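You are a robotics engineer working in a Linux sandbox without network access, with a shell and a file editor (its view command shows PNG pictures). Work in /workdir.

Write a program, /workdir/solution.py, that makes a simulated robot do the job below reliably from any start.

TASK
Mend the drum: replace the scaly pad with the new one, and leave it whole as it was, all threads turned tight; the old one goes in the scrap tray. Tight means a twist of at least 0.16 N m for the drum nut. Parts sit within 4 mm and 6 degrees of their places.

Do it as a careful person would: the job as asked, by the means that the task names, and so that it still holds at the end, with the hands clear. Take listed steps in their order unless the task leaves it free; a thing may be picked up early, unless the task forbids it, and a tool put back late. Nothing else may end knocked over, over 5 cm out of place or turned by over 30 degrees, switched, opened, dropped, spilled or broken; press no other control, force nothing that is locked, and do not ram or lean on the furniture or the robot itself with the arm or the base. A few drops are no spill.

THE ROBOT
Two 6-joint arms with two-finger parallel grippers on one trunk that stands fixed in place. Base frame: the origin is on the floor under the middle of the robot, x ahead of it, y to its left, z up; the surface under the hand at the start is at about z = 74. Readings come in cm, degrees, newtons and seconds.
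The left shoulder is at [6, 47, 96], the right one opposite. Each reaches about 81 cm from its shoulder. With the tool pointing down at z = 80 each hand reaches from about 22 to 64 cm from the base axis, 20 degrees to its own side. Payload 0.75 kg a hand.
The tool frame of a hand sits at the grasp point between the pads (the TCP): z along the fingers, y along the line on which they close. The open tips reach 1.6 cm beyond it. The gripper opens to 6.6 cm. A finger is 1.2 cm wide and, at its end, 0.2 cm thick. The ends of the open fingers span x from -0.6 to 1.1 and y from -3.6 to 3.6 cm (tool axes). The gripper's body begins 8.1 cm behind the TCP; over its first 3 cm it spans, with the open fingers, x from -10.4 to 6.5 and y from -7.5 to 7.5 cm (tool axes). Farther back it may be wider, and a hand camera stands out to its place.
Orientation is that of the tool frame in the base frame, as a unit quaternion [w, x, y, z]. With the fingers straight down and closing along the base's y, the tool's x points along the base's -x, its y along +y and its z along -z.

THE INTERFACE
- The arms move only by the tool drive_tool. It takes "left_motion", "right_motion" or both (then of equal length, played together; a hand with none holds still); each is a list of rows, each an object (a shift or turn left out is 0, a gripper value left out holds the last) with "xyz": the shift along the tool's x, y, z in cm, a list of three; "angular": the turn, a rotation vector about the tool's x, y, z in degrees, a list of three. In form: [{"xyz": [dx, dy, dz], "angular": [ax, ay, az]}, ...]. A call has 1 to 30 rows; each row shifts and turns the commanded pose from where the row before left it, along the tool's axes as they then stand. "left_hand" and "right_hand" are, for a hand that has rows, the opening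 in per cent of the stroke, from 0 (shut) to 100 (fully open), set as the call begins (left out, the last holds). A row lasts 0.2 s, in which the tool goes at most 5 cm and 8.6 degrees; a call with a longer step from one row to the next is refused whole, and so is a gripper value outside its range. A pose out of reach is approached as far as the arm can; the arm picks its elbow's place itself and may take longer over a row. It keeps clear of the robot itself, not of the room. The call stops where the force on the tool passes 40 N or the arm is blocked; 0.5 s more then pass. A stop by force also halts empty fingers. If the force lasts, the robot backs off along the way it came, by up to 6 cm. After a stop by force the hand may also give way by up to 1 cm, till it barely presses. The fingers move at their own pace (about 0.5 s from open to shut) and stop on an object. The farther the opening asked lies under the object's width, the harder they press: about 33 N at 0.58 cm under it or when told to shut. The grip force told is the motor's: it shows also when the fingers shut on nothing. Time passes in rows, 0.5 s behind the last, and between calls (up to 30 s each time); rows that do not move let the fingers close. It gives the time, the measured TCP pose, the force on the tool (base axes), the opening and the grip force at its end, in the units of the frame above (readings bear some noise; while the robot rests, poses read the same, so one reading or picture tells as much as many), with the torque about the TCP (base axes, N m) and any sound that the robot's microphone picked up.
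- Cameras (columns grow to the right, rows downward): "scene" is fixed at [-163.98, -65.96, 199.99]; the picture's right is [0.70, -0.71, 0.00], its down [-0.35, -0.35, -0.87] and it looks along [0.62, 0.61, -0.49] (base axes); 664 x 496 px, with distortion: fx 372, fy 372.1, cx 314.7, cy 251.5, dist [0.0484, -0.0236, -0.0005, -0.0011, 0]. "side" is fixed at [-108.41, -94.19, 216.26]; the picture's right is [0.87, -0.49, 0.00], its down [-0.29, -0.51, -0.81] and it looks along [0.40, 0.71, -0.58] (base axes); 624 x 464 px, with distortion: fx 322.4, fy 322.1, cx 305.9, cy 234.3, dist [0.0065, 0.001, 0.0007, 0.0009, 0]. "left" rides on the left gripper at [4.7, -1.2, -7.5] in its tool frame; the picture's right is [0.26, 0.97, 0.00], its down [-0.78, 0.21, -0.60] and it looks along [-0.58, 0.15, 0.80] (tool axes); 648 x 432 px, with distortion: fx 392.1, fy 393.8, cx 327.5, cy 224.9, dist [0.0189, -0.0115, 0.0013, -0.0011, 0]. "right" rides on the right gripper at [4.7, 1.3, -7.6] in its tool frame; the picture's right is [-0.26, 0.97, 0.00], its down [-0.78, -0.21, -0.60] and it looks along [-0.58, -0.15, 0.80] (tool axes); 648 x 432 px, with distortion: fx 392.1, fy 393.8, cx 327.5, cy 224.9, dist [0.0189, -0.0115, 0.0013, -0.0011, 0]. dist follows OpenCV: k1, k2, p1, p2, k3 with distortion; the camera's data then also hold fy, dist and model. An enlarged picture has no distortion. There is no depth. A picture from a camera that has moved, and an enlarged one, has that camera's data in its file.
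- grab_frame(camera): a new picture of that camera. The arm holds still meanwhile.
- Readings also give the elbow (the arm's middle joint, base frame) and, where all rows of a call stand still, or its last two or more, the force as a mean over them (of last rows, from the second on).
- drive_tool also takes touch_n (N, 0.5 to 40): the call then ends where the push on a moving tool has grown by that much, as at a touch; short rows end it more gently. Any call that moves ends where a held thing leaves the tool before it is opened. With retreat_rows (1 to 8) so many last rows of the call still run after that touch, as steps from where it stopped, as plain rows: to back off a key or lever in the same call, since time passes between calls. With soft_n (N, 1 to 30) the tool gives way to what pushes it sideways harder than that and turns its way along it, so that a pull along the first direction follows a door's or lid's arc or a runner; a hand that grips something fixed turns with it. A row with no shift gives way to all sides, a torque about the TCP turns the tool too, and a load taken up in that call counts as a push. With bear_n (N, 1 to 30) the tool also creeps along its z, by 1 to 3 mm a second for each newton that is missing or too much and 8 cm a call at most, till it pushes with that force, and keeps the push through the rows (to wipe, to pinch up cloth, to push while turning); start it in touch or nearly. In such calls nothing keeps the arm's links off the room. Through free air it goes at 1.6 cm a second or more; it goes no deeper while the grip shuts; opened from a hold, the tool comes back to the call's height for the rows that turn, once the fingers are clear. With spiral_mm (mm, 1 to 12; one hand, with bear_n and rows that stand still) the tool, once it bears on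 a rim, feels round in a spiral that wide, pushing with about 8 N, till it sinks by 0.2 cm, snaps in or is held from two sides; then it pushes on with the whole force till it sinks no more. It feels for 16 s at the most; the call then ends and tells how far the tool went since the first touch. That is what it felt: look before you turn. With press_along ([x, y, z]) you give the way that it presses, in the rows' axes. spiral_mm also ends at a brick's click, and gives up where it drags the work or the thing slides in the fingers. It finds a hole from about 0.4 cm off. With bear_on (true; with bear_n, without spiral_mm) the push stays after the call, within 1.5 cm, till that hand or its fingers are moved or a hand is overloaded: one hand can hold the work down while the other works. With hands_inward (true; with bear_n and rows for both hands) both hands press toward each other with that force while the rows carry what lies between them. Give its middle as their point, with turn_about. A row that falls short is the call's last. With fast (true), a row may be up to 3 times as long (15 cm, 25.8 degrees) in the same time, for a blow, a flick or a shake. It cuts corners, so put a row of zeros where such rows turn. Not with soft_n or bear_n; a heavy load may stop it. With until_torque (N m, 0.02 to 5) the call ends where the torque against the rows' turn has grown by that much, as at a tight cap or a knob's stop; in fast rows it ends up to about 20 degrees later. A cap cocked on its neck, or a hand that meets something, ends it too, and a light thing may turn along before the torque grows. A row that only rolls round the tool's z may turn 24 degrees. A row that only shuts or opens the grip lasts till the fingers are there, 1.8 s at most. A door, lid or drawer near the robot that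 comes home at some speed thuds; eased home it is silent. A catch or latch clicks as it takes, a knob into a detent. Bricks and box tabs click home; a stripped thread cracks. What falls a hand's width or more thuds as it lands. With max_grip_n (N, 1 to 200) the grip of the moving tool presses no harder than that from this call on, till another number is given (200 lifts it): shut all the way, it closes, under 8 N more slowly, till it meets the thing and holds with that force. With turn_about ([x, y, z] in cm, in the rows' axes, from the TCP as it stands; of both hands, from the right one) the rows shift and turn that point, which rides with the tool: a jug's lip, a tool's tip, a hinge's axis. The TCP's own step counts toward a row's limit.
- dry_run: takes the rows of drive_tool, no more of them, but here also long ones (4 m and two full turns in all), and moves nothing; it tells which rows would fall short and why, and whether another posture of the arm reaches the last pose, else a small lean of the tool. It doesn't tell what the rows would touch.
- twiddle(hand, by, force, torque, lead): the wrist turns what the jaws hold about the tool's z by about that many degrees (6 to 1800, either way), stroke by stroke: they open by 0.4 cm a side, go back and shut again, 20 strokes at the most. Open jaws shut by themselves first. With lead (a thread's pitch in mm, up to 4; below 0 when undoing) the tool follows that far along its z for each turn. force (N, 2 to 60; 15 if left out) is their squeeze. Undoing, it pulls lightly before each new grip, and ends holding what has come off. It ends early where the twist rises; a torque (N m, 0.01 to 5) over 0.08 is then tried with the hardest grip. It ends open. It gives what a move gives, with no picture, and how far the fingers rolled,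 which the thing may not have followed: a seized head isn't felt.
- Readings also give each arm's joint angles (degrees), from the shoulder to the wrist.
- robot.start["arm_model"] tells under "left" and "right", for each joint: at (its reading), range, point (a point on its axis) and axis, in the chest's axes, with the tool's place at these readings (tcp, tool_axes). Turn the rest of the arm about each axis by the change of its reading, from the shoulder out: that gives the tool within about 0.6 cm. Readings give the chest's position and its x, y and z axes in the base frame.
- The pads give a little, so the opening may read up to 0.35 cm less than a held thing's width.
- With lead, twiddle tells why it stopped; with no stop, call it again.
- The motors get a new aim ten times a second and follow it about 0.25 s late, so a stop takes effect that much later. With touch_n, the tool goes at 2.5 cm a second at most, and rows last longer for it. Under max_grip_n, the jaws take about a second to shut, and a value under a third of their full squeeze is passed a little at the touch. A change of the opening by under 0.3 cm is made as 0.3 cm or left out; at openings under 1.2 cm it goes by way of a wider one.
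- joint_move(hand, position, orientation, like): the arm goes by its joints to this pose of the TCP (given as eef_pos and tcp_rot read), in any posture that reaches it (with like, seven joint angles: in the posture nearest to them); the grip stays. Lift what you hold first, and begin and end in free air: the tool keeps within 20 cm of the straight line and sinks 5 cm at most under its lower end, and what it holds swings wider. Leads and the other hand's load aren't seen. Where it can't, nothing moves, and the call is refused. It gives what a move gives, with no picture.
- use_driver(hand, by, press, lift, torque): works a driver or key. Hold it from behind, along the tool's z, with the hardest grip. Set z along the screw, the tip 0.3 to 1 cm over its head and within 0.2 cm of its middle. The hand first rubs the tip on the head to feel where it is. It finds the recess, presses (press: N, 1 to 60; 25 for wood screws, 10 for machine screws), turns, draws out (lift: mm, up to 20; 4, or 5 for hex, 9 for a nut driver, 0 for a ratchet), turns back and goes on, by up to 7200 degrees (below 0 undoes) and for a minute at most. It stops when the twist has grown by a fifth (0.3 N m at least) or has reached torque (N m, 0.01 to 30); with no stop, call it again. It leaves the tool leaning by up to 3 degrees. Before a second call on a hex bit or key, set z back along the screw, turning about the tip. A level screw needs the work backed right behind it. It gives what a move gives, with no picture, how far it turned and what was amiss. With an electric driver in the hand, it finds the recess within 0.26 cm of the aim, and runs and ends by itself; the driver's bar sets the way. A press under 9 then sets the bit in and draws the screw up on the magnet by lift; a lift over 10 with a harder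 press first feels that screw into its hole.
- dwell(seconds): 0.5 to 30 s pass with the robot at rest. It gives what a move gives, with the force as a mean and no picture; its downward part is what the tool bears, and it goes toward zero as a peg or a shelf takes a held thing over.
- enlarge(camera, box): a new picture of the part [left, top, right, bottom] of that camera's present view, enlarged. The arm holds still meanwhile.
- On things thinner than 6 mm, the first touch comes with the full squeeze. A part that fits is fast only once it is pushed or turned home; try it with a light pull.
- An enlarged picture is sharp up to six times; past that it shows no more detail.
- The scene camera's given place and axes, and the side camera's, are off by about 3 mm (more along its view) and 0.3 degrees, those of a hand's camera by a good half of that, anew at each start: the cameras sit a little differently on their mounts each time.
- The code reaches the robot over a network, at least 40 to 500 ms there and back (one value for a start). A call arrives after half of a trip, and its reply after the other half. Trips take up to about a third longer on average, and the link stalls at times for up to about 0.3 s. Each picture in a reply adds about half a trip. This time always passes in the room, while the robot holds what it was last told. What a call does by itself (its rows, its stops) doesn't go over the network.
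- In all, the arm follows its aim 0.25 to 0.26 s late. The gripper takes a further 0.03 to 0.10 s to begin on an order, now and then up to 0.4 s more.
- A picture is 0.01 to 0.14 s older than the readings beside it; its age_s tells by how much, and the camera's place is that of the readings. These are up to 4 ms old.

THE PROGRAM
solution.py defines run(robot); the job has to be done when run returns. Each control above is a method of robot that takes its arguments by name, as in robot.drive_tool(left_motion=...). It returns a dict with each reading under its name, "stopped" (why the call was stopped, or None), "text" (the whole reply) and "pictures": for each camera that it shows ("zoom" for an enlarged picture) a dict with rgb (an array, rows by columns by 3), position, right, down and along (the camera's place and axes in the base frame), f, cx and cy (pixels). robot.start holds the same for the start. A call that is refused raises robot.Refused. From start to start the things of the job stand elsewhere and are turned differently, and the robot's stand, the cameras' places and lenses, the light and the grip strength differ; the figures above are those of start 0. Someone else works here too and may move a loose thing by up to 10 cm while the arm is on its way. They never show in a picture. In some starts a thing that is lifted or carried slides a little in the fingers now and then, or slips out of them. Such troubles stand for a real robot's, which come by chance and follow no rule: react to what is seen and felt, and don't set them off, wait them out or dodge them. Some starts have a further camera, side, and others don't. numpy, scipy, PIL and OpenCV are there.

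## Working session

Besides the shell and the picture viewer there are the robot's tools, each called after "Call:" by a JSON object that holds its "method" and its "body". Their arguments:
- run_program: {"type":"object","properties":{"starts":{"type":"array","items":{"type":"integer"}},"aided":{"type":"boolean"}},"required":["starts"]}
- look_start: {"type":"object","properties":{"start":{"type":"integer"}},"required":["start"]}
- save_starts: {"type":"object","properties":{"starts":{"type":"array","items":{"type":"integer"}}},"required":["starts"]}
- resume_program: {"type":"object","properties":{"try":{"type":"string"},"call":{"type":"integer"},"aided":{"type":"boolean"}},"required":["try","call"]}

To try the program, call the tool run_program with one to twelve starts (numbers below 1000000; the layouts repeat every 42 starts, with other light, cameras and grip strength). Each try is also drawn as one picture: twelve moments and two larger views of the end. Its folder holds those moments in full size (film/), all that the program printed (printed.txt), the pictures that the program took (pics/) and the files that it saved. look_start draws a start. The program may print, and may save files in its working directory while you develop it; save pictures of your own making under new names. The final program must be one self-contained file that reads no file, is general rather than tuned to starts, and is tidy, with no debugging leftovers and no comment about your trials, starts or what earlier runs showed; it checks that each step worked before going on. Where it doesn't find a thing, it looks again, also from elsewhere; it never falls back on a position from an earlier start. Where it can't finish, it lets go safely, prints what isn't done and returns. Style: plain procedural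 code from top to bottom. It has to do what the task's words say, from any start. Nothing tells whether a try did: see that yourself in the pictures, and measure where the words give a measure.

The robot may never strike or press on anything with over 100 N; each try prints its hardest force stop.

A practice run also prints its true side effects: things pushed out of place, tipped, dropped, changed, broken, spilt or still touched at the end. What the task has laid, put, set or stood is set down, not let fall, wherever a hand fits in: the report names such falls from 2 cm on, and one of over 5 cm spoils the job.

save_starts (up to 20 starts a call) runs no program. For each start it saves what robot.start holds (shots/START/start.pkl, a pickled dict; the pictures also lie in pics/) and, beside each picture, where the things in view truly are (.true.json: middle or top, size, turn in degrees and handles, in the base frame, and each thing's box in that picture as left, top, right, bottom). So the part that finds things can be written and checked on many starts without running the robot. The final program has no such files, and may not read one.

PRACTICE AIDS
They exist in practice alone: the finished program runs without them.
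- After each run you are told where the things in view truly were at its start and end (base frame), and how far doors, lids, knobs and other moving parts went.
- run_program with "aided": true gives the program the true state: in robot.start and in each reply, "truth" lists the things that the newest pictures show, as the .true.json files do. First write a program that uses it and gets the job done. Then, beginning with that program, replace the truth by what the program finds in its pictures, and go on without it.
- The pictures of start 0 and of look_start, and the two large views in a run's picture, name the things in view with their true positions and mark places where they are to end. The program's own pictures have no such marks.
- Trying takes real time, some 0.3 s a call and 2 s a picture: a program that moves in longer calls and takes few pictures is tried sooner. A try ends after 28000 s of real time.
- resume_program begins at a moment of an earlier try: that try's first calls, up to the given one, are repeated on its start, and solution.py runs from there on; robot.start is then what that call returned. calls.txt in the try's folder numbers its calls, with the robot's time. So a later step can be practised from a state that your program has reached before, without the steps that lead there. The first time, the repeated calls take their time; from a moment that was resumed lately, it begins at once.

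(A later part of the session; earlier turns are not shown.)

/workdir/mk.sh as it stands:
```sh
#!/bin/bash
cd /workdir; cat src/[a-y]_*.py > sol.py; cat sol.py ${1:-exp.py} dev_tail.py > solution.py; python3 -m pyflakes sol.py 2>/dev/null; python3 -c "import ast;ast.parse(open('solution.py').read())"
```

```bash
cd /workdir && ./mk.sh && wc -l sol.py && cat src/a_head.py src/b_arm.py src/c_eye.py
```

```text
1873 sol.py
"""Mend the drum: take off bush, nut, collar and wheel, change the pad, and build it up again.

Lengths are in cm, angles in degrees. The arms read their joints some degrees wrong, so each
arm is first calibrated on the drum's wheel, and every part is measured by a hand camera right
before it is gripped or put in place.
"""
from types import SimpleNamespace

import cv2
import numpy as np
from scipy.ndimage import gaussian_filter1d
from scipy.optimize import least_squares
from scipy.spatial.transform import Rotation

UP = np.array([0., 0., 1.])
UPRIGHT = np.eye(3)
TABLE = 74.0
BOARD = TABLE + 1.2
CAGE_TOP = TABLE + 13.2
PIN_TOP = TABLE + 21.6
CARRY = TABLE + 28
PAD_CARRY = PIN_TOP + 4.5
STAND = (17.5, TABLE + 15.5)
STROKE = 6.6
PITCH = 10
PINCH = np.array([.25, 0, 1.2])
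TOUCH = 2.2
THREAD = .125
NUT_RUN = .8
TIGHT = .17

# Parts as stacks of cylinders (radius, from, to), measured from their foot. "rings" are further edges
# (x, y, radius, height), "face" is the round face to search for (radius, height), "tint" is ln(red/green),
# ln(blue/green), and "likeness" is how well a thing must match to be taken for the part. "seat" is the
# foot's height on the drum. The fingers hold a part at the height "pinch", where it reads "width". Its hole
# narrows at the height "mouth", and finds the axle from "catch" off. A pad on the cage bears "squeeze" (N).
HOLES = [(2.6 * np.cos(a), 2.6 * np.sin(a), .79, 1.2) for a in np.radians(np.arange(0, 360, 60))]
WHEEL = SimpleNamespace(
    name='end wheel', solids=[(6.8, .8, 1.2), (1.2, 1.2, 2.8)], rings=HOLES + [(0, 0, 1.2, 2.8)],
    face=(6.8, 1.2), bore=3.5, tint=(-.14, .08),
    seat=TABLE + 14.6, width=2.25, pinch=2.1, mouth=.8, catch=.3)
COLLAR = SimpleNamespace(
    name='thrust collar', solids=[(1.1, 0, 1.)], rings=[(0, 0, radius, z) for z in (1., 0) for radius in (1.1, .55)],
    face=(1.1, 1.), bore=.5, tint=(.85, -.36), likeness=.6,
    seat=TABLE + 17.4, width=2.05, pinch=.75, mouth=0, catch=.25)
NUT = SimpleNamespace(
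    name='drum nut', solids=[(.8, 0, .3), (1.47, .3, 1.4)],
    rings=[(0, 0, 1.47, 1.4), (0, 0, .43, 1.4), (0, 0, 1.47, .3), (0, 0, .8, 0), (0, 0, .43, 0)],
    face=(1.47, 1.4), bore=.45, tint=(.25, -.87), likeness=.4,
    seat=TABLE + 18.4, width=2.78, pinch=.85, mouth=0, catch=.17)
BUSH = SimpleNamespace(
    name='axle bush', solids=[(.85, 0, 1.73)], rings=[(0, 0, .85, 1.73), (0, 0, .85, 0)],
    face=(.85, 1.73), bore=0, tint=(.03, -.08), likeness=.69,
    seat=TABLE + 20.05, width=1.6, pinch=1., mouth=0, catch=.14)
PAD = SimpleNamespace(
    name='new pad', solids=[(6.2, .2, 11.8)], rings=[(0, 0, 6.2, 11.8), (0, 0, 4.27, 11.8)],
    face=(6.2, 11.8), bore=4.4, tint=(-.42, .18),
    seat=TABLE + 3.4, width=1.9, squeeze=4)
OLD_PAD = SimpleNamespace(**dict(vars(PAD), name='scaly pad', tint=(.1, -.28), squeeze=10))
ORDER = [WHEEL, COLLAR, NUT, BUSH]
TRAY_TINT = (.97, -.13)
TABLE_TINT = (-.07, -.02)

# Half the sizes of the scrap tray and of the kit's board, and the board's middle as seen from the axle.
TRAY_HALF, BOARD_HALF, BOARD_MIDDLE = (9, 9.5), (16, 38), (-4.5, 0)

# How far a part may be from where it is expected: three shifts and three turns, as fit() takes them.
UNKNOWN = (3, 3, 2, 5, 5, 10)
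ON_TABLE = (1, 1, .3, 1, 1, 10)
ON_DRUM = (1, 1, .5, 2, 2, 10)
IN_HAND = (.3, .08, .2, .15, .15, 10)
ON_AXLE = (.05, .08, .3, .3, .3, 10)
FALLEN = (1, 1, .6, 3, 3, 10)
COCKED = (4, 4, 4, 20, 20, 10)

# The order in which places round about an aim are tried.
ROUND_ABOUT = np.array([(x, y, 0) for x, y in (
    (0, 0), (1, 0), (-1, 0), (0, 1), (0, -1), (0, 0), (2, 0), (-2, 0), (1.4, 1.2), (-1.4, -1.2),
    (1.4, -1.2), (-1.4, 1.2), (0, 2), (0, -2), (3, 0), (-3, 0))])

# Shares of a fitted outline that must lie on edges.
FAIR, GOOD = .55, .8

# The camera's place and the edges of the open fingers (outer edge, tip, inner edge) on the right hand.
MOUNT = np.array([4.7, 1.25, -7.55])
FINGERS = np.array([[[1.081, -4.433, 0], [.885, -3.267, 1.551], [-.138, -3.267, 1.551], [-1.381, -3.741, -1]],
                    [[1.137, 4.249, 0], [.919, 3.289, 1.552], [-.127, 3.278, 1.551], [-1.478, 3.692, -1]]])

# Points on the outside of a hand, in its tool frame: on its rail, camera, motor and wrist, and on a shut finger.
BODY = np.array([(x, side * y, z) for side in (-1, 1) for x, y, z in (
    (2, 7.5, -8), (-2, 7.5, -8), (6.5, 3, -7), (-6, 4, -9.5), (-10.4, 4, -9.5), (-10.4, 0, -9.5), (4, 3, -14), (0, 4, -14))])
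FINGER = ((-.2, .2, 1.55), (.9, .2, 1.55), (-.8, .7, .3), (1.1, .7, .3), (-1.4, 1.2, -1), (1.2, 1.2, -1), (-2.7, 2.3, -3.5),
          (1.5, 2.3, -3.5))

# How far each joint trails its command, held back by friction.
SLACK = np.array([.3, .7, .5, .15, .05, .3])
JOINTS = [0, 1, 3, 4, 5, 6]

link = SimpleNamespace(robot=None, now=None, heard='')


class Trouble(Exception):
    """A step did not work."""


class OutOfReach(Trouble):
    """The arm fell short of a pose without meeting anything."""


class Astray(Trouble):
    """A part is out of sight, or lies where it can't be gripped."""


# ---------------------------------------------------------------- kinematics

def turn(vector):
    return cv2.Rodrigues(np.radians(np.asarray(vector, float)))[0]


def turn_vector(matrix):
    return Rotation.from_matrix(matrix).as_rotvec(degrees=True)


def heading(angle):
    return np.array([np.cos(np.radians(angle)), np.sin(np.radians(angle)), 0])


def at_height(point, z):
    return np.array([point[0], point[1], z], float)


def new_arm(name, start):
    model = start['arm_model'][name]
    chest = np.array(start['chest position'], float)
    axes = np.array(model['axis'], float)[JOINTS]
    points = np.array(model['point'], float)[JOINTS] + chest
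    arm = SimpleNamespace(
        name=name, side=1 if name == 'left' else -1, at=np.array(model['at'], float)[JOINTS],
        limits=np.array(model['range'], float)[JOINTS], axes=axes / np.linalg.norm(axes, axis=1)[:, None],
        points=points, shoulder=points[1], tcp=np.array(model['tcp']) + chest,
        frame=Rotation.from_matrix(np.array(model['tool_axes']).T).as_matrix(),
        offset=np.zeros(6), lag=np.zeros(6), sightings=[], drum=None, drum_axes=UPRIGHT, holds=None)
    return arm


def forward(arm, q):
    """Tool position, tool axes and Jacobian (per degree) at the joint angles q."""
    rot, shift, axes, points = np.eye(3), np.zeros(3), [], []
    for axis, point, angle in zip(arm.axes, arm.points, q - arm.at):
        axes.append(rot @ axis)
        points.append(rot @ point + shift)
        step = turn(axis * angle)
        shift = shift + rot @ (point - step @ point)
        rot = rot @ step
    p = rot @ arm.tcp + shift
    return p, rot @ arm.frame, np.vstack([np.radians(np.cross(axes, p - np.array(points)).T), np.array(axes).T])


def read_pose(arm):
    w, x, y, z = link.now[arm.name + '_tcp_rot']
    return np.array(link.now[arm.name + '_eef_pos'], float), Rotation.from_quat([x, y, z, w]).as_matrix()


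def joints(arm):
    """The joint readings, refined by the more finely given tool position."""
    q = np.array(link.now[arm.name + '_joint angles'], float)[JOINTS]
    p, rot = read_pose(arm)
    p0, rot0, jacobian = forward(arm, q)
    weight = np.array([100, 100, 100, 24, 24, 24.])
    miss = np.r_[p - p0, turn_vector(rot @ rot0.T)]
    return q + np.linalg.lstsq(np.vstack([jacobian * weight[:, None], 28 * np.eye(6)]),
                               np.r_[miss * weight, np.zeros(6)], rcond=None)[0]


def pose(arm):
    """Where the tool truly is, as far as the calibration tells."""
    return forward(arm, joints(arm) + arm.offset)[:2]


def held_foot(arm):
    p, rot = pose(arm)
    return p + rot @ arm.holds.p


def inverse(arm, p, rot, q):
    """Joint readings, near q, at which the tool truly has the given pose."""
    for _ in range(60):
        p0, rot0, jacobian = forward(arm, q + arm.offset)
        miss = np.r_[p - p0, turn_vector(rot @ rot0.T)]
        if np.abs(miss).max() < 1e-3:
            break
        step = np.linalg.solve(jacobian.T @ jacobian + 1e-5 * np.eye(6), jacobian.T @ miss)
        q = np.clip(q + step * min(1, 15 / np.abs(step).max()), arm.limits[:, 0] + 3, arm.limits[:, 1] - 3)
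    return q


def bearing(arm, point):
    return np.degrees(np.arctan2(point[1] - arm.shoulder[1], point[0] - arm.shoulder[0]))


def pointing(yaw, pitch):
    """Tool axes for fingers that point down, raised by pitch toward the direction yaw."""
    return turn([0, 0, yaw]) @ turn([0, -pitch, 0]) @ np.diag([-1., 1., -1.])


def stretch(arm, p, rot):
    """Distance from the shoulder to the wrist."""
    return np.linalg.norm(p - 20 * rot[:, 2] - arm.shoulder)


# ---------------------------------------------------------------- motion

def drive(arm, rows, opening=None, **options):
    """Play the rows. False if the arm was stopped or fell short."""
    if opening is not None:
        options[arm.name + '_hand'] = float(np.clip(100 * opening / STROKE, 0, 100))
    for first in range(0, len(rows), 30):
        try:
            link.now = link.robot.drive_tool(**{arm.name + '_motion': rows[first:first + 30]}, **options)
        except link.robot.Refused as refusal:
            raise Trouble('a move was refused: %s' % refusal)
        text, stopped = link.now['text'], link.now['stopped']
        link.heard += ''.join(line for line in text.splitlines() if line.startswith('heard'))
        if stopped:
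            arm.lag = np.zeros(6)
        if arm.holds and link.now[arm.name + '_opening'] < arm.holds.least:
            part = arm.holds.part
            part.place, part.axes, part.fallen, arm.holds = held_foot(arm), UPRIGHT, True, None
            raise Trouble('the %s slipped out of the fingers' % part.name)
        if arm.holds and 'left the tool' in (stopped or ''):
            raise Trouble('the %s came loose in the fingers' % arm.holds.part.name)
        if stopped or 'out of reach' in text:
            return False
    return True


def rows_between(arm, q0, q1, step):
    """Rows that lead on a straight line from the pose at q0 to the pose at q1."""
    (p0, rot, _), (p1, rot1, _) = forward(arm, q0), forward(arm, q1)
    twist = turn_vector(rot.T @ rot1)
    count = int(max(1, np.ceil(np.linalg.norm(p1 - p0) / step), np.ceil(np.linalg.norm(twist) / min(8.4, 5 * step))))
    rows = []
    for _ in range(count):
        rows.append({'xyz': (rot.T @ (p1 - p0) / count).tolist(), 'angular': (twist / count).tolist()})
        rot = rot @ turn(twist / count)
    return rows


def path(arm, q, p, rot, step):
    """Joint readings along the straight way from the pose at q to the given pose."""
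    p0, rot0, _ = forward(arm, q + arm.offset)
    twist = turn_vector(rot @ rot0.T)
    count = int(max(1, np.ceil(np.linalg.norm(p - p0) / step), np.ceil(np.linalg.norm(twist) / 7)))
    way = [q]
    for share in np.arange(1, count + 1) / count:
        way.append(inverse(arm, p0 + share * (p - p0), turn(share * twist) @ rot0, way[-1]))
    return way[1:]


def can_go(arm, poses):
    """Whether the arm gets through these poses within its joints' ranges and with its wrist bent."""
    if not all(24 < stretch(arm, p, rot) < 57.5 for p, rot in poses):
        return False
    q = joints(arm)
    for p, rot in poses:
        way = np.array(path(arm, q, p, rot, 3.))
        if (way < arm.limits[:, 0] + 6).any() or (way > arm.limits[:, 1] - 6).any() or way[:, 4].min() < 8:
            return False
        q = way[-1]
    return True


def travel(arm, p, rot, step=3., **options):
    """One straight move, with the joints' lag allowed for; it ends within some millimetres."""
    q, rows = joints(arm), []
    for after in path(arm, q, p, rot, step):
        lag = np.clip(arm.lag + 6 * (after - q), -SLACK, SLACK)
        rows += rows_between(arm, q + arm.lag, after + lag, 1.6 * step)
        q, arm.lag = after, lag
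    return drive(arm, rows, **options)


def nudge(arm, change, first=np.zeros(6), **options):
    """Change the joints' commands a little, the part "first" ahead of the rest, and keep track of their lag."""
    q = joints(arm)
    rows = rows_between(arm, q, q + first, 1.6) if np.abs(first).max() > .25 else []
    rows += rows_between(arm, q + first * bool(rows), q + change, .6)
    done = drive(arm, rows + [{}], **options)
    moved = joints(arm) - q
    if done:
        arm.lag = np.where(np.abs(moved) > .15, SLACK * np.sign(moved), np.clip(arm.lag + change - moved, -SLACK, SLACK))
    return done, moved


def settle(arm, p, rot, across=.05, along=.12, tries=14, **options):
    """Bring the tool to a nearby pose, moving as few joints as will do. False if it didn't get there."""
    weight = np.array([50, 50, 20, 1.7, 1.7, 1.7])
    for attempt in range(tries + 1):
        p0, rot0, jacobian = forward(arm, joints(arm) + arm.offset)
        miss = np.r_[p - p0, turn_vector(rot @ rot0.T)]
        if np.hypot(*miss[:2]) < across and abs(miss[2]) < along and np.linalg.norm(miss[3:]) < 1.3:
            return True
        if attempt == tries:
            break
        best = np.inf
        for choice in np.ndindex(2, 2, 2, 2):
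            used = np.flatnonzero(choice[:3] + (1, 1) + choice[3:])
            system = np.vstack([jacobian[:, used] * weight[:, None], .3 * np.eye(len(used))])
            wish = np.r_[miss * weight, np.zeros(len(used))]
            x = np.linalg.lstsq(system, wish, rcond=None)[0]
            cost = ((system @ x - wish) ** 2).sum() + .7 * len(used)
            if cost < best:
                best, need = cost, np.zeros(6)
                need[used] = x
        take_up = np.where(need != 0, .9 * SLACK * np.sign(need) - arm.lag, -.3 * arm.lag)
        done, moved = nudge(arm, .9 * need + take_up, take_up, **options)
        if not done:
            break
        stuck = (np.abs(need) > .1) & (np.abs(moved) < .1)
        arm.lag -= stuck * np.sign(need) * SLACK * .25
    return False


def grip(arm, opening, force=200):
    drive(arm, [{}] * 3, opening, max_grip_n=force)
    return link.now[arm.name + '_opening']


def load(arm):
    """The torque (N m) with which the shoulder's lifting joint is pushed up."""
    column = forward(arm, joints(arm))[2][:, 1]
    wrench = np.r_[np.degrees(link.now[arm.name + '_ft_force']) / 100, link.now[arm.name + '_wrist_torque']]
    return column @ wrench * np.sign(column[2])


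def heave(arm, angle):
    """Raise (or lower) the arm by its lifting joint alone, which keeps the tool from straying sideways."""
    change = np.zeros(6)
    change[1] = angle * np.sign(forward(arm, joints(arm))[2][2, 1])
    return nudge(arm, change)[0]


def dive(arm, depth, limit=TOUCH):
    """Sink in small steps. True if the tool got that deep, False if it met something before."""
    bottom = pose(arm)[0][2] - depth
    for _ in range(30):
        if not heave(arm, -.3) or load(arm) > limit:
            break
        if pose(arm)[0][2] < bottom:
            return True
    return False


def ease(arm, rise=0.):
    """Take the pressure off whatever the tool bears on, and rise by so much."""
< truncated lines 358-439 >
...    cover(view, p + np.vstack([finger, ends]) @ rot.T, 4)
    return view


def look(arm):
    return view_of(arm, link.robot.grab_frame(camera=arm.name)['pictures'][arm.name])


def blurred(view):
    """The view at a third of its size, for things that are too near to match their model to the pixel."""
    small = SimpleNamespace(**vars(view))
    small.image = cv2.resize(view.image, None, fx=1 / 3, fy=1 / 3, interpolation=cv2.INTER_AREA)
    small.covered = np.uint8(cv2.resize(255 * view.covered, small.image.shape[1::-1], interpolation=cv2.INTER_AREA) > 0)
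    small.focal, small.centre = view.focal / 3, (view.centre - 1) / 3
    return small


def zoom(arm, view, point, radius):
    """An enlarged view of what lies within radius of a point."""
    half = radius * view.focal[0] / np.linalg.norm(point - view.eye) * np.array([1.5, 1])
    middle = np.clip(project(view, point), half, view.image.shape[1::-1] - half)
    box = np.r_[middle - half, middle + half].astype(int).tolist()
    return view_of(arm, link.robot.enlarge(camera=arm.name, box=box)['pictures']['zoom'])


def sample(image, pixels, mode=cv2.INTER_LINEAR):
    pixels = pixels.astype(np.float32)
    return cv2.remap(image, pixels[..., 0], pixels[..., 1], mode, borderMode=cv2.BORDER_REPLICATE)


def find_edges(view, points, tangents, window):
    """Look for an edge across each model point. Gives how far off it is (pixels), how clear it is,
    and how that distance changes as the point moves."""
    pixels = project(view, points)
    along = project(view, points + .01 * tangents) - pixels
    along /= np.linalg.norm(along, axis=1)[:, None] + 1e-12
    normal = along[:, ::-1] * [1, -1]
    rate = np.stack([((project(view, points + .01 * e) - pixels) * normal).sum(1) * 100 for e in np.eye(3)], 1)
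    steps = np.arange(-window - 2, window + 2.01, .5)
    lines = pixels[:, None] + steps[None, :, None] * normal[:, None]
    profile = sum(sample(view.image, lines + shift * along[:, None]) for shift in (-1.5, 0, 1.5)) / 3
    slope = 2 * np.linalg.norm(gaussian_filter1d(profile, 1.6, axis=1, order=1), axis=2)
    peak = np.zeros(slope.shape, bool)
    peak[:, 3:-3] = (slope[:, 3:-3] >= slope[:, 2:-4]) & (slope[:, 3:-3] > slope[:, 4:-2])
    peak &= sample(view.covered, lines, cv2.INTER_NEAREST) == 0
    score = peak * np.minimum(slope, 12 * view.grain + .2 * slope) * np.exp(-.5 * (steps / (.7 * window)) ** 2)
    row, best = np.arange(len(points)), np.clip(score.argmax(1), 1, len(steps) - 2)
    before, top, after = slope[row, best - 1], slope[row, best], slope[row, best + 1]
    distance = steps[best] + .25 * np.clip((before - after) / np.minimum(before - 2 * top + after, -1e-6), -1, 1)
    return distance, peak[row, best] * top / view.grain, rate


def robust_step(rates, distances, weights, scale, stiffness, pull):
    """Least-squares step in which outliers count for little; stiffness draws it toward pull."""
    x = np.zeros(rates.shape[1])
    for spread in (2 * scale, 1.5 * scale, scale, scale, scale, scale):
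        w = weights / (1 + ((rates @ x - distances) / spread) ** 2) / max(scale, 1) ** 2
        x = np.linalg.solve(rates.T @ (w[:, None] * rates) + stiffness, rates.T @ (w * distances) + stiffness @ pull)
    return x


def calibrate_camera(arm, picture):
    """Find the camera's place on the hand from the edges of the open fingers. False if they aren't found."""
    arm.eye_axes = read_pose(arm)[1].T @ camera_axes(picture)
    mount = MOUNT * [1, -arm.side, 1]
    view = new_view(picture, mount, arm.eye_axes)
    points, tangents = [], []
    for finger in finger_edges(arm):
        for a, b, count, end in zip(finger[:-1], finger[1:], (12, 6, 12), (.12, .2, .12)):
            points += [a + t * (b - a) for t in np.linspace(end, 1 - end, count)]
            tangents += [b - a] * count
    best = -1
    for seed in np.vstack([np.zeros(3), .35 * np.eye(3), -.35 * np.eye(3)]):
        view.eye = mount + seed
        for window in (20, 16, 10, 5, 3):
            distance, clear, rate = find_edges(view, np.array(points), np.array(tangents), window)
            view.eye = view.eye + robust_step(-rate, distance, 1. * (clear > 3), window / 5, 2 * np.eye(3), mount - view.eye)
        support = np.mean((np.abs(distance) < 1) & (clear > 3))
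        if support > best:
            best, arm.eye = support, view.eye
        if best > .9:
            break
    return best > .65


def find_fingers(arm):
    """Calibrate the hand's camera, against further backgrounds if the fingers don't stand out."""
    p, rot = pose(arm)
    for swing in (20, -20, 40, -40, 0):
        if calibrate_camera(arm, link.robot.grab_frame(camera=arm.name)['pictures'][arm.name]):
            return
        reach(arm, p, turn(swing * UP) @ rot, opening=STROKE)
    raise Trouble('the fingers of the %s hand are not seen' % arm.name)


# ---------------------------------------------------------------- finding round parts

def circle(x, y, radius, z, count):
    angles = np.linspace(0, 2 * np.pi, count, endpoint=False)
    outward = np.stack([np.cos(angles), np.sin(angles), np.zeros(count)], 1)
    return radius * outward + [x, y, z], outward


def rims(part):
    return np.vstack([circle(0, 0, radius, z, 24)[0] for radius, low, high in part.solids for z in (low, high)])


def hidden(points, eye, solids):
    """Which of the points lie behind or inside one of the cylinders."""
    ray = eye - points
    a, b = (ray[:, :2] ** 2).sum(1), (points[:, :2] * ray[:, :2]).sum(1)
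    result = np.zeros(len(points), bool)
    for radius, low, high in solids:
        square = b * b - a * ((points[:, :2] ** 2).sum(1) - (radius - .03) ** 2)
        root = np.sqrt(np.maximum(square, 0))
        t0, t1 = (low + .02 - points[:, 2]) / ray[:, 2], (high - .02 - points[:, 2]) / ray[:, 2]
        enter = np.maximum(np.maximum((-b - root) / a, np.minimum(t0, t1)), 0)
        leave = np.minimum(np.minimum((-b + root) / a, np.maximum(t0, t1)), 1)
        result |= (square > 0) & (enter < leave)
    return result


def outline(shape, eye, focal):
    """Points and tangents along the edges of a shape that can be seen from eye."""
    per_cm = .18 * focal / np.linalg.norm(eye - [0, 0, shape.solids[0][2]])
    points, tangents = [], []
    arcs = [(ring, 0) for ring in shape.rings]
    for radius, low, high in shape.solids:
        if (0, 0, radius, high) not in shape.rings:
            arcs.append(((0, 0, radius, high), -1 if eye[2] > high else 1))
        if (0, 0, radius, low) not in shape.rings:
            arcs.append(((0, 0, radius, low), 1 if eye[2] > low else -1))
        count = int((high - low) * per_cm * np.hypot(*eye[:2]) / np.linalg.norm(eye - [0, 0, high]))
        if count > 1 and np.hypot(*eye[:2]) > 1.3 * radius:
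            for side in (-1, 1):
                angle = np.degrees(np.arctan2(eye[1], eye[0]) + side * np.arccos(radius / np.hypot(*eye[:2])))
                points.append(radius * heading(angle) + np.linspace(low, high, count + 2)[1:-1, None] * UP)
                tangents.append(np.tile(UP, (count, 1)))
    for ring, half in arcs:
        rim, outward = circle(*ring, int(np.clip(2 * np.pi * ring[2] * per_cm, 12, 130)))
        keep = half * ((eye - rim) * outward).sum(1) >= 0
        points.append(rim[keep])
        tangents.append(np.cross(UP, outward[keep]))
    points, tangents = np.vstack(points), np.vstack(tangents)
    keep = ~hidden(points, eye, shape.solids + getattr(shape, 'screens', []))
    return points[keep], tangents[keep]


def measure(view, shape, p, rot, window):
    points, tangents = outline(shape, np.linalg.solve(rot, view.eye - p), view.focal[0])
    points, tangents = points @ rot.T, tangents @ rot.T
    keep = sample(view.covered, project(view, p + points)[None], cv2.INTER_NEAREST)[0] == 0
    if not keep.any():
        return np.zeros(0), np.zeros(0), np.zeros((0, 6)), len(keep)
    distance, clear, rate = find_edges(view, p + points[keep], tangents[keep], window)
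    return distance, clear, np.hstack([rate, np.radians(np.cross(points[keep], rate))]), len(keep)


def fit(views, shape, p, rot=UPRIGHT, play=ON_TABLE, windows=(8, 5, 3, 2)):
    """Draw a shape onto the edges in the views. play tells how far it may be off along, and turned
    about, the camera's level direction of sight, its side and the vertical. The result holds the
    shape's foot and axes, the share of its outline that is in view, and the share of that on edges."""
    side = np.cross(UP, views[0].rot[:, 1])
    frame = np.kron(np.eye(2), turn([0, 0, np.degrees(np.arctan2(side[1], side[0]))]))
    stiffness = frame @ np.diag(.6 / np.array(play) ** 2) @ frame.T
    total = np.zeros(6)
    for window in tuple(windows) + (None,):
        distance, clear, rate, count = zip(*[measure(view, shape, p, rot, window or 4) for view in views])
        distance, clear, rate = np.concatenate(distance), np.concatenate(clear), np.vstack(rate)
        if window:
            x = robust_step(rate, distance, np.clip((clear - 2) / 3, 0, 1), window / 4, stiffness, -total)
            p, rot, total = p + x[:3], turn(x[3:]) @ rot, total + x
    on_edge = (np.abs(distance) < 1) & (clear > 3)
    return SimpleNamespace(p=p, rot=rot, seen=len(distance) / sum(count), support=on_edge.sum() / max(len(distance), 20),
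                           merit=2 * on_edge.sum() - len(distance))


def best_of(fits):
    return max(fits, key=lambda found: found.merit)


def fit_wheel(view, shape, foot, play, windows):
    """Fit the wheel by its rim, turn it till its holes match those in the picture, then fit the whole shape."""
    level = play if play is UNKNOWN else play[:3] + (.05, .05, 10)
    rim = fit([view], SimpleNamespace(solids=shape.solids[:1], rings=[]), foot, UPRIGHT, level, windows)
    holes = SimpleNamespace(solids=shape.solids[:1], rings=HOLES, screens=shape.solids + getattr(shape, 'screens', []))
    scores = []
    for angle in range(0, 60, 3):
        distance, clear = measure(view, holes, rim.p, rim.rot @ turn([0, 0, angle]), 4)[:2]
        scores.append((np.clip(clear - 2, 0, 6) * np.exp(-distance ** 2 / 8)).sum())
    found = fit([view], holes, rim.p, rim.rot @ turn([0, 0, 3 * np.argmax(scores)]), level, (6, 4))
    return fit([view], shape, found.p, found.rot, play, (4, 3, 2, 2))


def plan(view, centre, half, cell):
    """The picture as a map of the level plane through centre: places, colours and what isn't covered."""
    steps = np.arange(-half, half + cell / 2, cell)
    places = centre + np.stack(np.meshgrid(steps, steps, [0], indexing='xy'), -1)[:, :, 0]
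    pixels = project(view, places)
    blur = .4 * cell * view.focal[0] / np.linalg.norm(centre - view.eye)
    return (places, sample(cv2.GaussianBlur(view.image, (0, 0), max(blur, .5)), pixels),
            sample(view.covered, pixels, cv2.INTER_NEAREST) == 0)


def tint(colours):
    return 2 * np.log((colours[..., [0, 2]] + 4) / (colours[..., 1:2] + 4))


def spot(view, part, foot, radius):
    """The likeliest places of a part's foot within radius of foot, by its round face and its colour."""
    size, height = part.face
    cell = size / 10
    places, colours, free = plan(view, foot + height * UP, radius + 1.4 * size, cell)
    gx, gy = cv2.Sobel(colours, cv2.CV_32F, 1, 0) / 8, cv2.Sobel(colours, cv2.CV_32F, 0, 1) / 8
    inner = cv2.erode(free.astype(np.float32), np.ones((3, 3)))
    weight = inner / ((gx * gx + gy * gy).sum(2) + (4 * view.grain) ** 2)
    x, y = np.meshgrid(np.arange(-13., 14), np.arange(-13., 14))
    ring = np.exp(-.5 * (np.hypot(x, y) - 10) ** 2) / (x * x + y * y + 1e-9)

    def gather(image, kernel):
        return cv2.filter2D(image.astype(np.float32), -1, kernel, borderType=cv2.BORDER_CONSTANT)

    whole = ring * (x * x + y * y)
    edge = gather((gx * gx - gy * gy).sum(2) * weight, ring * (x * x - y * y))
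    edge += gather(2 * (gx * gy).sum(2) * weight, ring * 2 * x * y)
    edge /= .7 * gather(inner, whole) + .3 * whole.sum()
    disc = 1. * (np.hypot(x, y) < 9.3) * (np.hypot(x, y) >= 10 * part.bore / size)
    alike = np.exp(-.5 * ((tint(colours) - part.tint) ** 2).sum(2) / .22 ** 2)
    score = edge * gather(alike * free, disc) / (.7 * gather(free, disc) + .3 * disc.sum())
    score *= np.linalg.norm(places[..., :2] - foot[:2], axis=2) <= radius
    peaks = (score == cv2.dilate(score, np.ones((7, 7)))) & (score > max(.03, .5 * score.max()))
    return (places[peaks] - height * UP)[np.argsort(-score[peaks])[:3]]


def locate(view, part, foot, radius, play=ON_TABLE, shape=None):
    """Find an upright part whose foot is within radius of the given place, or give None."""
    shape = shape or part
    pixels = part.face[0] * view.focal[0] / np.linalg.norm(foot + part.face[1] * UP - view.eye)
    windows = [w for w in (20, 14, 9, 6, 4) if w < max(pixels / 6, 5)]
    best = None
    for rise in (0, -.6, .6):
        for place in spot(view, part, foot + rise * max(play[2], .6) * UP, radius):
            if part is WHEEL:
                found = fit_wheel(view, shape, place, play, windows)
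            else:
                found = fit([view], shape, place, UPRIGHT, play, windows + [3, 2])
            if found.seen > .3 and found.support > (best.support if best else FAIR):
                best = found
        if best and best.support > GOOD:
            break
    return best


def refit(view, shape, p, rot, play, shifts):
    """Fit a shape where it is expected, and if that is poor, also from each of the shifted places."""
    best = fit([view], shape, p, rot, play, (6, 4, 3, 2))
    if best.support < GOOD:
        for shift in shifts:
            found = fit([view], shape, p + shift, rot, play, (5, 3, 2))
            if found.seen > .3 and found.support > best.support + .02:
                best = found
    return best if best.support > FAIR else None


def has_colour(view, part, foot):
    """Whether the picture shows a part's colour where that part would be if it stood at foot."""
    size, height = part.face
    face = foot + circle(0, 0, .6 * size + .4 * part.bore, height / 2, 24)[0]
    return np.mean(np.linalg.norm(tint(sample(view.image, project(view, face)[None])) - part.tint, axis=2) < .42) > .7


def stack(seated, loose):
    """The wheel, the axle and the seated parts as one shape. Loose parts only hide what lies behind them."""
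    shape = SimpleNamespace(solids=list(WHEEL.solids), rings=list(WHEEL.rings), screens=[])
    for part in seated:
        rise = part.seat - WHEEL.seat
        shape.solids += [(radius, low + rise, high + rise) for radius, low, high in part.solids]
        shape.rings += [(x, y, radius, z + rise) for x, y, radius, z in part.rings[:1]]
    for part in loose:
        rise = part.seat - WHEEL.seat
        shape.screens.append((part.face[0] + .2, rise, rise + part.face[1] + (NUT_RUN if part is NUT else .2)))
    if BUSH not in seated:
        shape.solids.append((.3, PIN_TOP - 1.6 - WHEEL.seat, PIN_TOP - .1 - WHEEL.seat))
    return shape
```

```bash
cd /workdir && cat src/h_fasten.py src/j_job.py dev_tail.py
```

```text
# ---------------------------------------------------------------- bush and nut

def hold_down(arm):
    """Press on the wheel with the shut fingers, from the side."""
    yaw = bearing(arm, arm.drum) + 25 * arm.side
    p, rot = arm.drum + 3.5 * UP - 4.9 * heading(yaw), pointing(yaw, 69)
    go_over(arm, p - 9 * heading(yaw) + 3 * UP, rot, opening=0)
    reach(arm, p, rot, 1.5)
    settle(arm, p, rot, .25, .4, 3)
    if dive(arm, 2., 2 * TOUCH):
        raise Trouble('the second hand missed the wheel')


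def withdraw(arm):
    ease(arm, .5)
    p, rot = pose(arm)
    reach(arm, p - 10 * rot[:, 2], rot)
    rest(arm)


def pull_bush(arm):
    """Pull the bush off its pin while the other hand keeps the drum in its nest."""
    foot = on_axle(arm, BUSH.seat)
    try:
        hold_down(arm.mate)
        hover(arm, BUSH, foot, working(arm, foot))
        pinch(arm, BUSH, foot, UPRIGHT, working(arm, foot))
        link.heard = ''
        for _ in range(14):
            heave(arm, .5)
            if 'pop' in link.heard or held_foot(arm)[2] > foot[2] + 1:
                break
        lift_off(arm)
    finally:
        withdraw(arm.mate)


def press_home(arm):
    """Push the bush down till it snaps in."""
    for _ in range(20):
        if 'snap' in link.heard:
            return
        if load(arm) > 6 * TOUCH:
            break
        heave(arm, -.4)
    raise Trouble('the bush does not snap in')


def roll(arm, angle, lead=0., per_row=24, **options):
    """Turn the hand clockwise about its own axis, and follow a thread of that lead."""
    count = int(abs(angle) / per_row) + 1
    return drive(arm, [{'xyz': [0, 0, lead * angle / 360 / count], 'angular': [0, 0, angle / count]}] * count, **options)


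def wound(arm):
    """How far the wrist is turned clockwise."""
    return -arm.side * joints(arm)[5]


def twist(arm):
    """The torque (N m) against a clockwise turn."""
    return -pose(arm)[1][:, 2] @ link.now[arm.name + '_wrist_torque']


def nut_rise(arm):
    """How far the nut stands above its seat, seen at a slant."""
    for swing in (0, 20, -20):
        view = view_from(arm, on_axle(arm, NUT.seat + 1), 15, 17, swing)
        wheel = locate(view, WHEEL, arm.drum, 2, ON_DRUM, stack([], [COLLAR, NUT]))
        if wheel:
            seat = wheel.p + (NUT.seat - WHEEL.seat) * wheel.rot[:, 2]
            fits = [fit([view], NUT, seat + up * UP, wheel.rot, ON_AXLE, (5, 3, 2)) for up in np.arange(0, 1, .2)]
            nut = best_of(fits)
            if nut.support > FAIR and has_colour(view, NUT, nut.p):
                return nut.p[2] - seat[2]
    raise Trouble('the nut is not seen on the axle')


def over_nut(arm, up):
    reach(arm, on_axle(arm, NUT.seat + up + 3.6), working(arm, arm.drum), 1.5, opening=NUT.width + 1.6)
    reach(arm, on_axle(arm, NUT.seat + up + 2.), pointing(bearing(arm, arm.drum), 0), 1.)


def grip_nut(arm, up, angle):
    """Grip the nut from straight above, with the wrist wound to the given angle."""
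    roll(arm, angle - wound(arm))
    rot = pose(arm)[1]
    rot = turn(np.degrees(np.cross(rot[:, 2], -UP))) @ rot
    settle(arm, on_axle(arm, NUT.seat + up + 1.7), rot, .12, .2, 6)
    close_on(arm, NUT, on_axle(arm, NUT.seat + up))


def leave_nut(arm):
    roll(arm, -wound(arm))
    reach(arm, on_axle(arm, PIN_TOP + 3), working(arm, arm.drum), 1.5)


def unscrew(arm):
    """Turn the nut till it rests on the end of the thread."""
    up = nut_rise(arm)
    for _ in range(3):
        over_nut(arm, up)
        for _ in range(max(2, int(np.ceil((NUT_RUN - up) / THREAD * 360 / 300 + 1.8)))):
            grip_nut(arm, up, 150)
            roll(arm, -300, THREAD)
            open_on(arm, 1.6)
            up = min(up + THREAD * 300 / 360, NUT_RUN)
        leave_nut(arm)
        up = nut_rise(arm)
        if up > NUT_RUN - .2:
            return
    raise Trouble('the nut does not come up the thread')


def turn_tight(arm, idle):
    """Turn the gripped nut on in small steps while it resists. True once it has taken the twist asked for."""
    firm = 0
    for step in range(12):
        extra = twist(arm) - idle
        firm += extra > TIGHT
        if firm == 3 or firm == 2 and extra > TIGHT + .08 or extra > 2 * TIGHT:
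            return True
        if extra < .04 and step > 2 or wound(arm) > 160:
            break
        roll(arm, 3.5, THREAD)
    return firm > 1


def run_down(arm, up):
    """Turn the nut down its thread, stroke by stroke. True once it is tight."""
    free_twists = [.07] * 3
    for _ in range(12):
        grip_nut(arm, up, -150)
        tight = False
        for _ in range(20):
            fast, before, idle = up > 2.5 * THREAD, wound(arm), np.median(free_twists)
            done = roll(arm, min(120 - before, 100 if fast else 15), THREAD, 24 if fast else 15, until_torque=.2)
            up -= THREAD * (wound(arm) - before) / 360
            if done and twist(arm) < idle + .07:
                free_twists.append(twist(arm))
            else:
                tight = turn_tight(arm, idle)
            if tight or wound(arm) > 112:
                break
        open_on(arm, 1.6)
        if tight:
            return True
    return False


def tighten(arm):
    if not see_on_axle(arm, NUT):
        raise Trouble('the nut is not on the axle')
    up = nut_rise(arm)
    over_nut(arm, up)
    tight = run_down(arm, up)
    leave_nut(arm)
    if not tight:
        raise Trouble('the nut does not get tight')
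    if nut_rise(arm) > .3:
        raise Trouble('the nut jams above its seat')


# ---------------------------------------------------------------- the job

def fetch(arm, part):
    """Get a part into the hand, from the axle or from wherever else it is."""
    wheel = off_axle(arm, part.place) < 4 and see_on_axle(arm, part)
    if not wheel:
        pick_up(arm, part)
        return
    part.fallen = False
    if part is BUSH:
        pull_bush(arm)
        return
    if part is NUT:
        unscrew(arm)
    foot = on_axle(arm, part.seat + NUT_RUN * (part is NUT))
    hover(arm, part, foot, working(arm, foot))
    pinch(arm, part, foot, wheel.rot, working(arm, foot))
    lift_off(arm)


def park(arm, part):
    """Take a part off the drum and stand it on the table. One that has fallen where it can't be got at
    is left there till the pads have been moved."""
    choose_places(arm, ORDER[:ORDER.index(part) + 1])
    try:
        fetch(arm, part)
        set_down(arm)
    except Astray as trouble:
        if not part.fallen:
            raise
        print('Left for later:', trouble)


def mount(arm, part):
    """Put a part back on the drum."""
    fetch(arm, part)
    link.heard = ''
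    put_on(arm, part.seat + NUT_RUN * (part is NUT))
    if part is BUSH:
        press_home(arm)
    let_go(arm)
    if not see_on_axle(arm, part):
        part.fallen = True
        raise Trouble('the %s is not on its seat' % part.name)


def free_hand(arm):
    """Put down what the hand still holds, and rise clear."""
    if arm.holds and arm.holds.part in ORDER:
        foot = held_foot(arm)
        if off_axle(arm, foot) < 1 and foot[2] < PIN_TOP - arm.holds.part.mouth - .5:
            let_go(arm)
        else:
            go_up(arm, 3)
            set_down(arm)
    elif arm.holds and off_axle(arm, held_foot(arm)) < 3 and held_foot(arm)[2] < PAD.seat + 2:
        leave_pad(arm)
    elif arm.holds:
        raise_pad(arm)
        stand_pad(arm)
    if link.now[arm.name + '_opening'] > .3:
        grip(arm, link.now[arm.name + '_opening'] + 1)
    p, rot = pose(arm)
    travel(arm, at_height(p, max(p[2], CARRY)), rot, 2.)


def recover(arm):
    for _ in range(2):
        try:
            return free_hand(arm)
        except Trouble as trouble:
            print('Mishap:', trouble)


def persist(step, arm, *parts):
    """Do a step. Where it goes wrong, free the hand and begin it anew from what is then seen."""
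    for tries_left in range(4, -1, -1):
        try:
            return step(arm, *parts)
        except Trouble as trouble:
            print('Mishap:', trouble)
            recover(arm)
            if not tries_left:
                raise


def survey(arm):
    """Calibrate an arm on the drum. The left one also finds the new pad, the right one the tray."""
    calibrate([arm, arm.mate], arm)
    if arm.name == 'left':
        PAD.place = PAD.home = search(arm, PAD, at_height(arm.drum + [0, 25, 0], BOARD), 22).p
    else:
        find_tray(arm)
    rest(arm)


def prepare(left, right):
    """Get both arms ready. Gives the one that is nearer to the drum."""
    for arm in (left, right):
        persist(find_fingers, arm)
    for arm in (left, right):
        persist(rest, arm)
    for arm in (left, right):
        persist(survey, arm)
    worker = min((left, right), key=lambda arm: np.linalg.norm(arm.drum - arm.shoulder))
    for part in ORDER + [OLD_PAD]:
        part.place = on_axle(worker, part.seat)
    return worker


def steps(left, right, worker):
    """The job in its order: words for each step, the function that does it, the arm, and the part."""
    job = [('take off the ' + part.name, park, worker, part) for part in ORDER[::-1]]
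    job += [('put the scaly pad into the tray', scrap_pad, right), ('fit the new pad', fit_pad, left)]
    for part in ORDER:
        job.append(('put back the ' + part.name, mount, worker, part))
        if part is NUT:
            job.append(('tighten the drum nut', tighten, worker))
    return job


def run(robot):
    link.robot, link.now = robot, robot.start
    left, right = new_arm('left', robot.start), new_arm('right', robot.start)
    left.mate, right.mate = right, left
    for part in ORDER + [PAD, OLD_PAD]:
        part.fallen, part.missed, part.home, part.axes = False, False, None, UPRIGHT
    job = steps(left, right, None)
    try:
        job = steps(left, right, prepare(left, right))
        while job:
            _, step, arm, *parts = job[0]
            persist(step, arm, *parts)
            job.pop(0)
            if not job or job[0][2] is not arm:
                persist(rest, arm)
    except Trouble as trouble:
        print('Stopped, as %s.' % trouble)
        for arm in (left, right):
            recover(arm)
    print('Not done: ' + '; '.join(words for words, *_ in job) if job else 'The drum is mended.')


# ======== development wrapper ========
import pickle, time, functools, os
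np.set_printoptions(precision=2, suppress=True, linewidth=200)
class Log:
    def __init__(s, robot):
        s.robot = robot; s.n = 0; s.start = robot.start; s.Refused = robot.Refused; s.truth = {}
        s.f = open('log.pkl', 'wb'); s.put(0, 'start', {}, robot.start)
    def put(s, n, name, k, r):
        d = dict(r)
        if 'pictures' in d:
            d['pictures'] = {c: dict(p, rgb=cv2.imencode('.png', p['rgb'])[1]) for c, p in d['pictures'].items()}
        if name in ('grab_frame', 'enlarge') and hasattr(link, 'arms'):
            d['arms'] = {a.name: dict(offset=a.offset, eye=getattr(a, 'eye', None), drum=a.drum, drum_axes=a.drum_axes, holds=a.holds and dict(vars(a.holds), part=a.holds.part.name)) for a in link.arms}
        d['where'] = list(STACK)
        pickle.dump((n, name, k, d), s.f); s.f.flush()
        for t in r.get('truth') or []: s.truth[t['name']] = t
    def __getattr__(s, name):
        f = getattr(s.robot, name)
        def g(**k):
            s.n += 1
            r = f(**k); s.put(s.n, name, k, r)
            ex = [l for l in r['text'].split('\n') if l.startswith(('heard', 'stopped')) or 'out of reach' in l]
            if ex: note('!!', [e[:170] for e in ex])
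            return r
        return g
STACK = []
NOTES = open('notes.txt', 'w')
def short(x):
    if isinstance(x, SimpleNamespace):
        if hasattr(x, 'support'): return '<%s t%s seen %.2f sup %.2f>' % (x.p, np.round(np.degrees(x.rot[:2, 2]), 1), x.seen, x.support)
        return getattr(x, 'name', '_')
    if isinstance(x, (list, tuple)): return '[' + ','.join(short(y) for y in x) + ']'
    if isinstance(x, np.ndarray) and x.size > 6: return 'M'
    if isinstance(x, (float, np.floating)): return '%.2f' % x
    return str(x)
def note(*a):
    NOTES.write('%4d %6.1f %s%s\n' % (link.robot.n, link.now['clock'], ' ' * len(STACK), ' '.join(x if isinstance(x, str) else short(x) if not isinstance(x, list) else str(x) for x in a))); NOTES.flush()
def trace(name, enter=False, after=None):
    f = globals()[name]
    @functools.wraps(f)
    def g(*a, **k):
        if enter: note('>', name, short(a))
        STACK.append(name); n0 = link.robot.n
        try: r = f(*a, **k)
        except Trouble as e:
            STACK.pop(); note('x', name, repr(e)); raise
        STACK.pop(); note(name, '' if enter else short(a), '->', short(r), '(%d)' % (link.robot.n - n0), after(r, *a) if after else '')
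        return r
    globals()[name] = g
def tru(name):
    t = link.robot.truth.get(name)
    return '%s %s t%s' % (name, t['centre'], t['tilt']) if t else ''
def miss(r, arm, p, rot, *a):
    P, R = pose(arm); return 'miss %s %s' % (P - p, np.round(turn_vector(R @ rot.T), 1))
for n in TRACE_ENTER:
    if n in globals(): trace(n, True)
trace('locate', after=lambda r, v, part, *a: tru(part.name)); trace('refit', after=lambda r, v, part, *a: tru(getattr(part, 'name', '')))
trace('roll', after=lambda r, arm, *a: 'j5 %.0f twist %.2f load %.1f %s' % (wound(arm), twist(arm), load(arm), pose(arm)[0])); trace('see_held', after=lambda r, arm, *a: '%s %s' % (arm.holds.p, np.round(np.degrees(arm.holds.rot[:2, 2]), 1)))
trace('locate_pad', after=lambda r, v, part, *a: tru(part.name)); trace('settle', after=miss); trace('travel', after=miss); trace('grip', after=lambda r, arm, *a: link.now[arm.name + '_grip_force'])
trace('dive', after=lambda r, arm, *a: '%s load %.1f' % (pose(arm)[0], load(arm))); trace('ease', after=lambda r, arm, *a: '%s load %.1f' % (pose(arm)[0], load(arm)))
trace('fit_offsets', after=lambda r, arms: ' '.join('%s %s' % (a.offset, a.drum) for a in arms) + ' maxres %.1f' % abs(r[6 * len(arms):]).max())
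_run = globals().get('run'); _new_arm = new_arm
def new_arm(*a):
    arm = _new_arm(*a); link.arms = [x for x in getattr(link, 'arms', []) if x.name != arm.name] + [arm]; return arm
def run(robot):
    log = Log(robot); link.robot = log; link.now = robot.start; t = time.process_time()
    try: (globals().get('experiment') or _run)(log)
    finally: print('calls', log.n, 'clock', link.now['clock'], 'cpu %.0f' % (time.process_time() - t))
```

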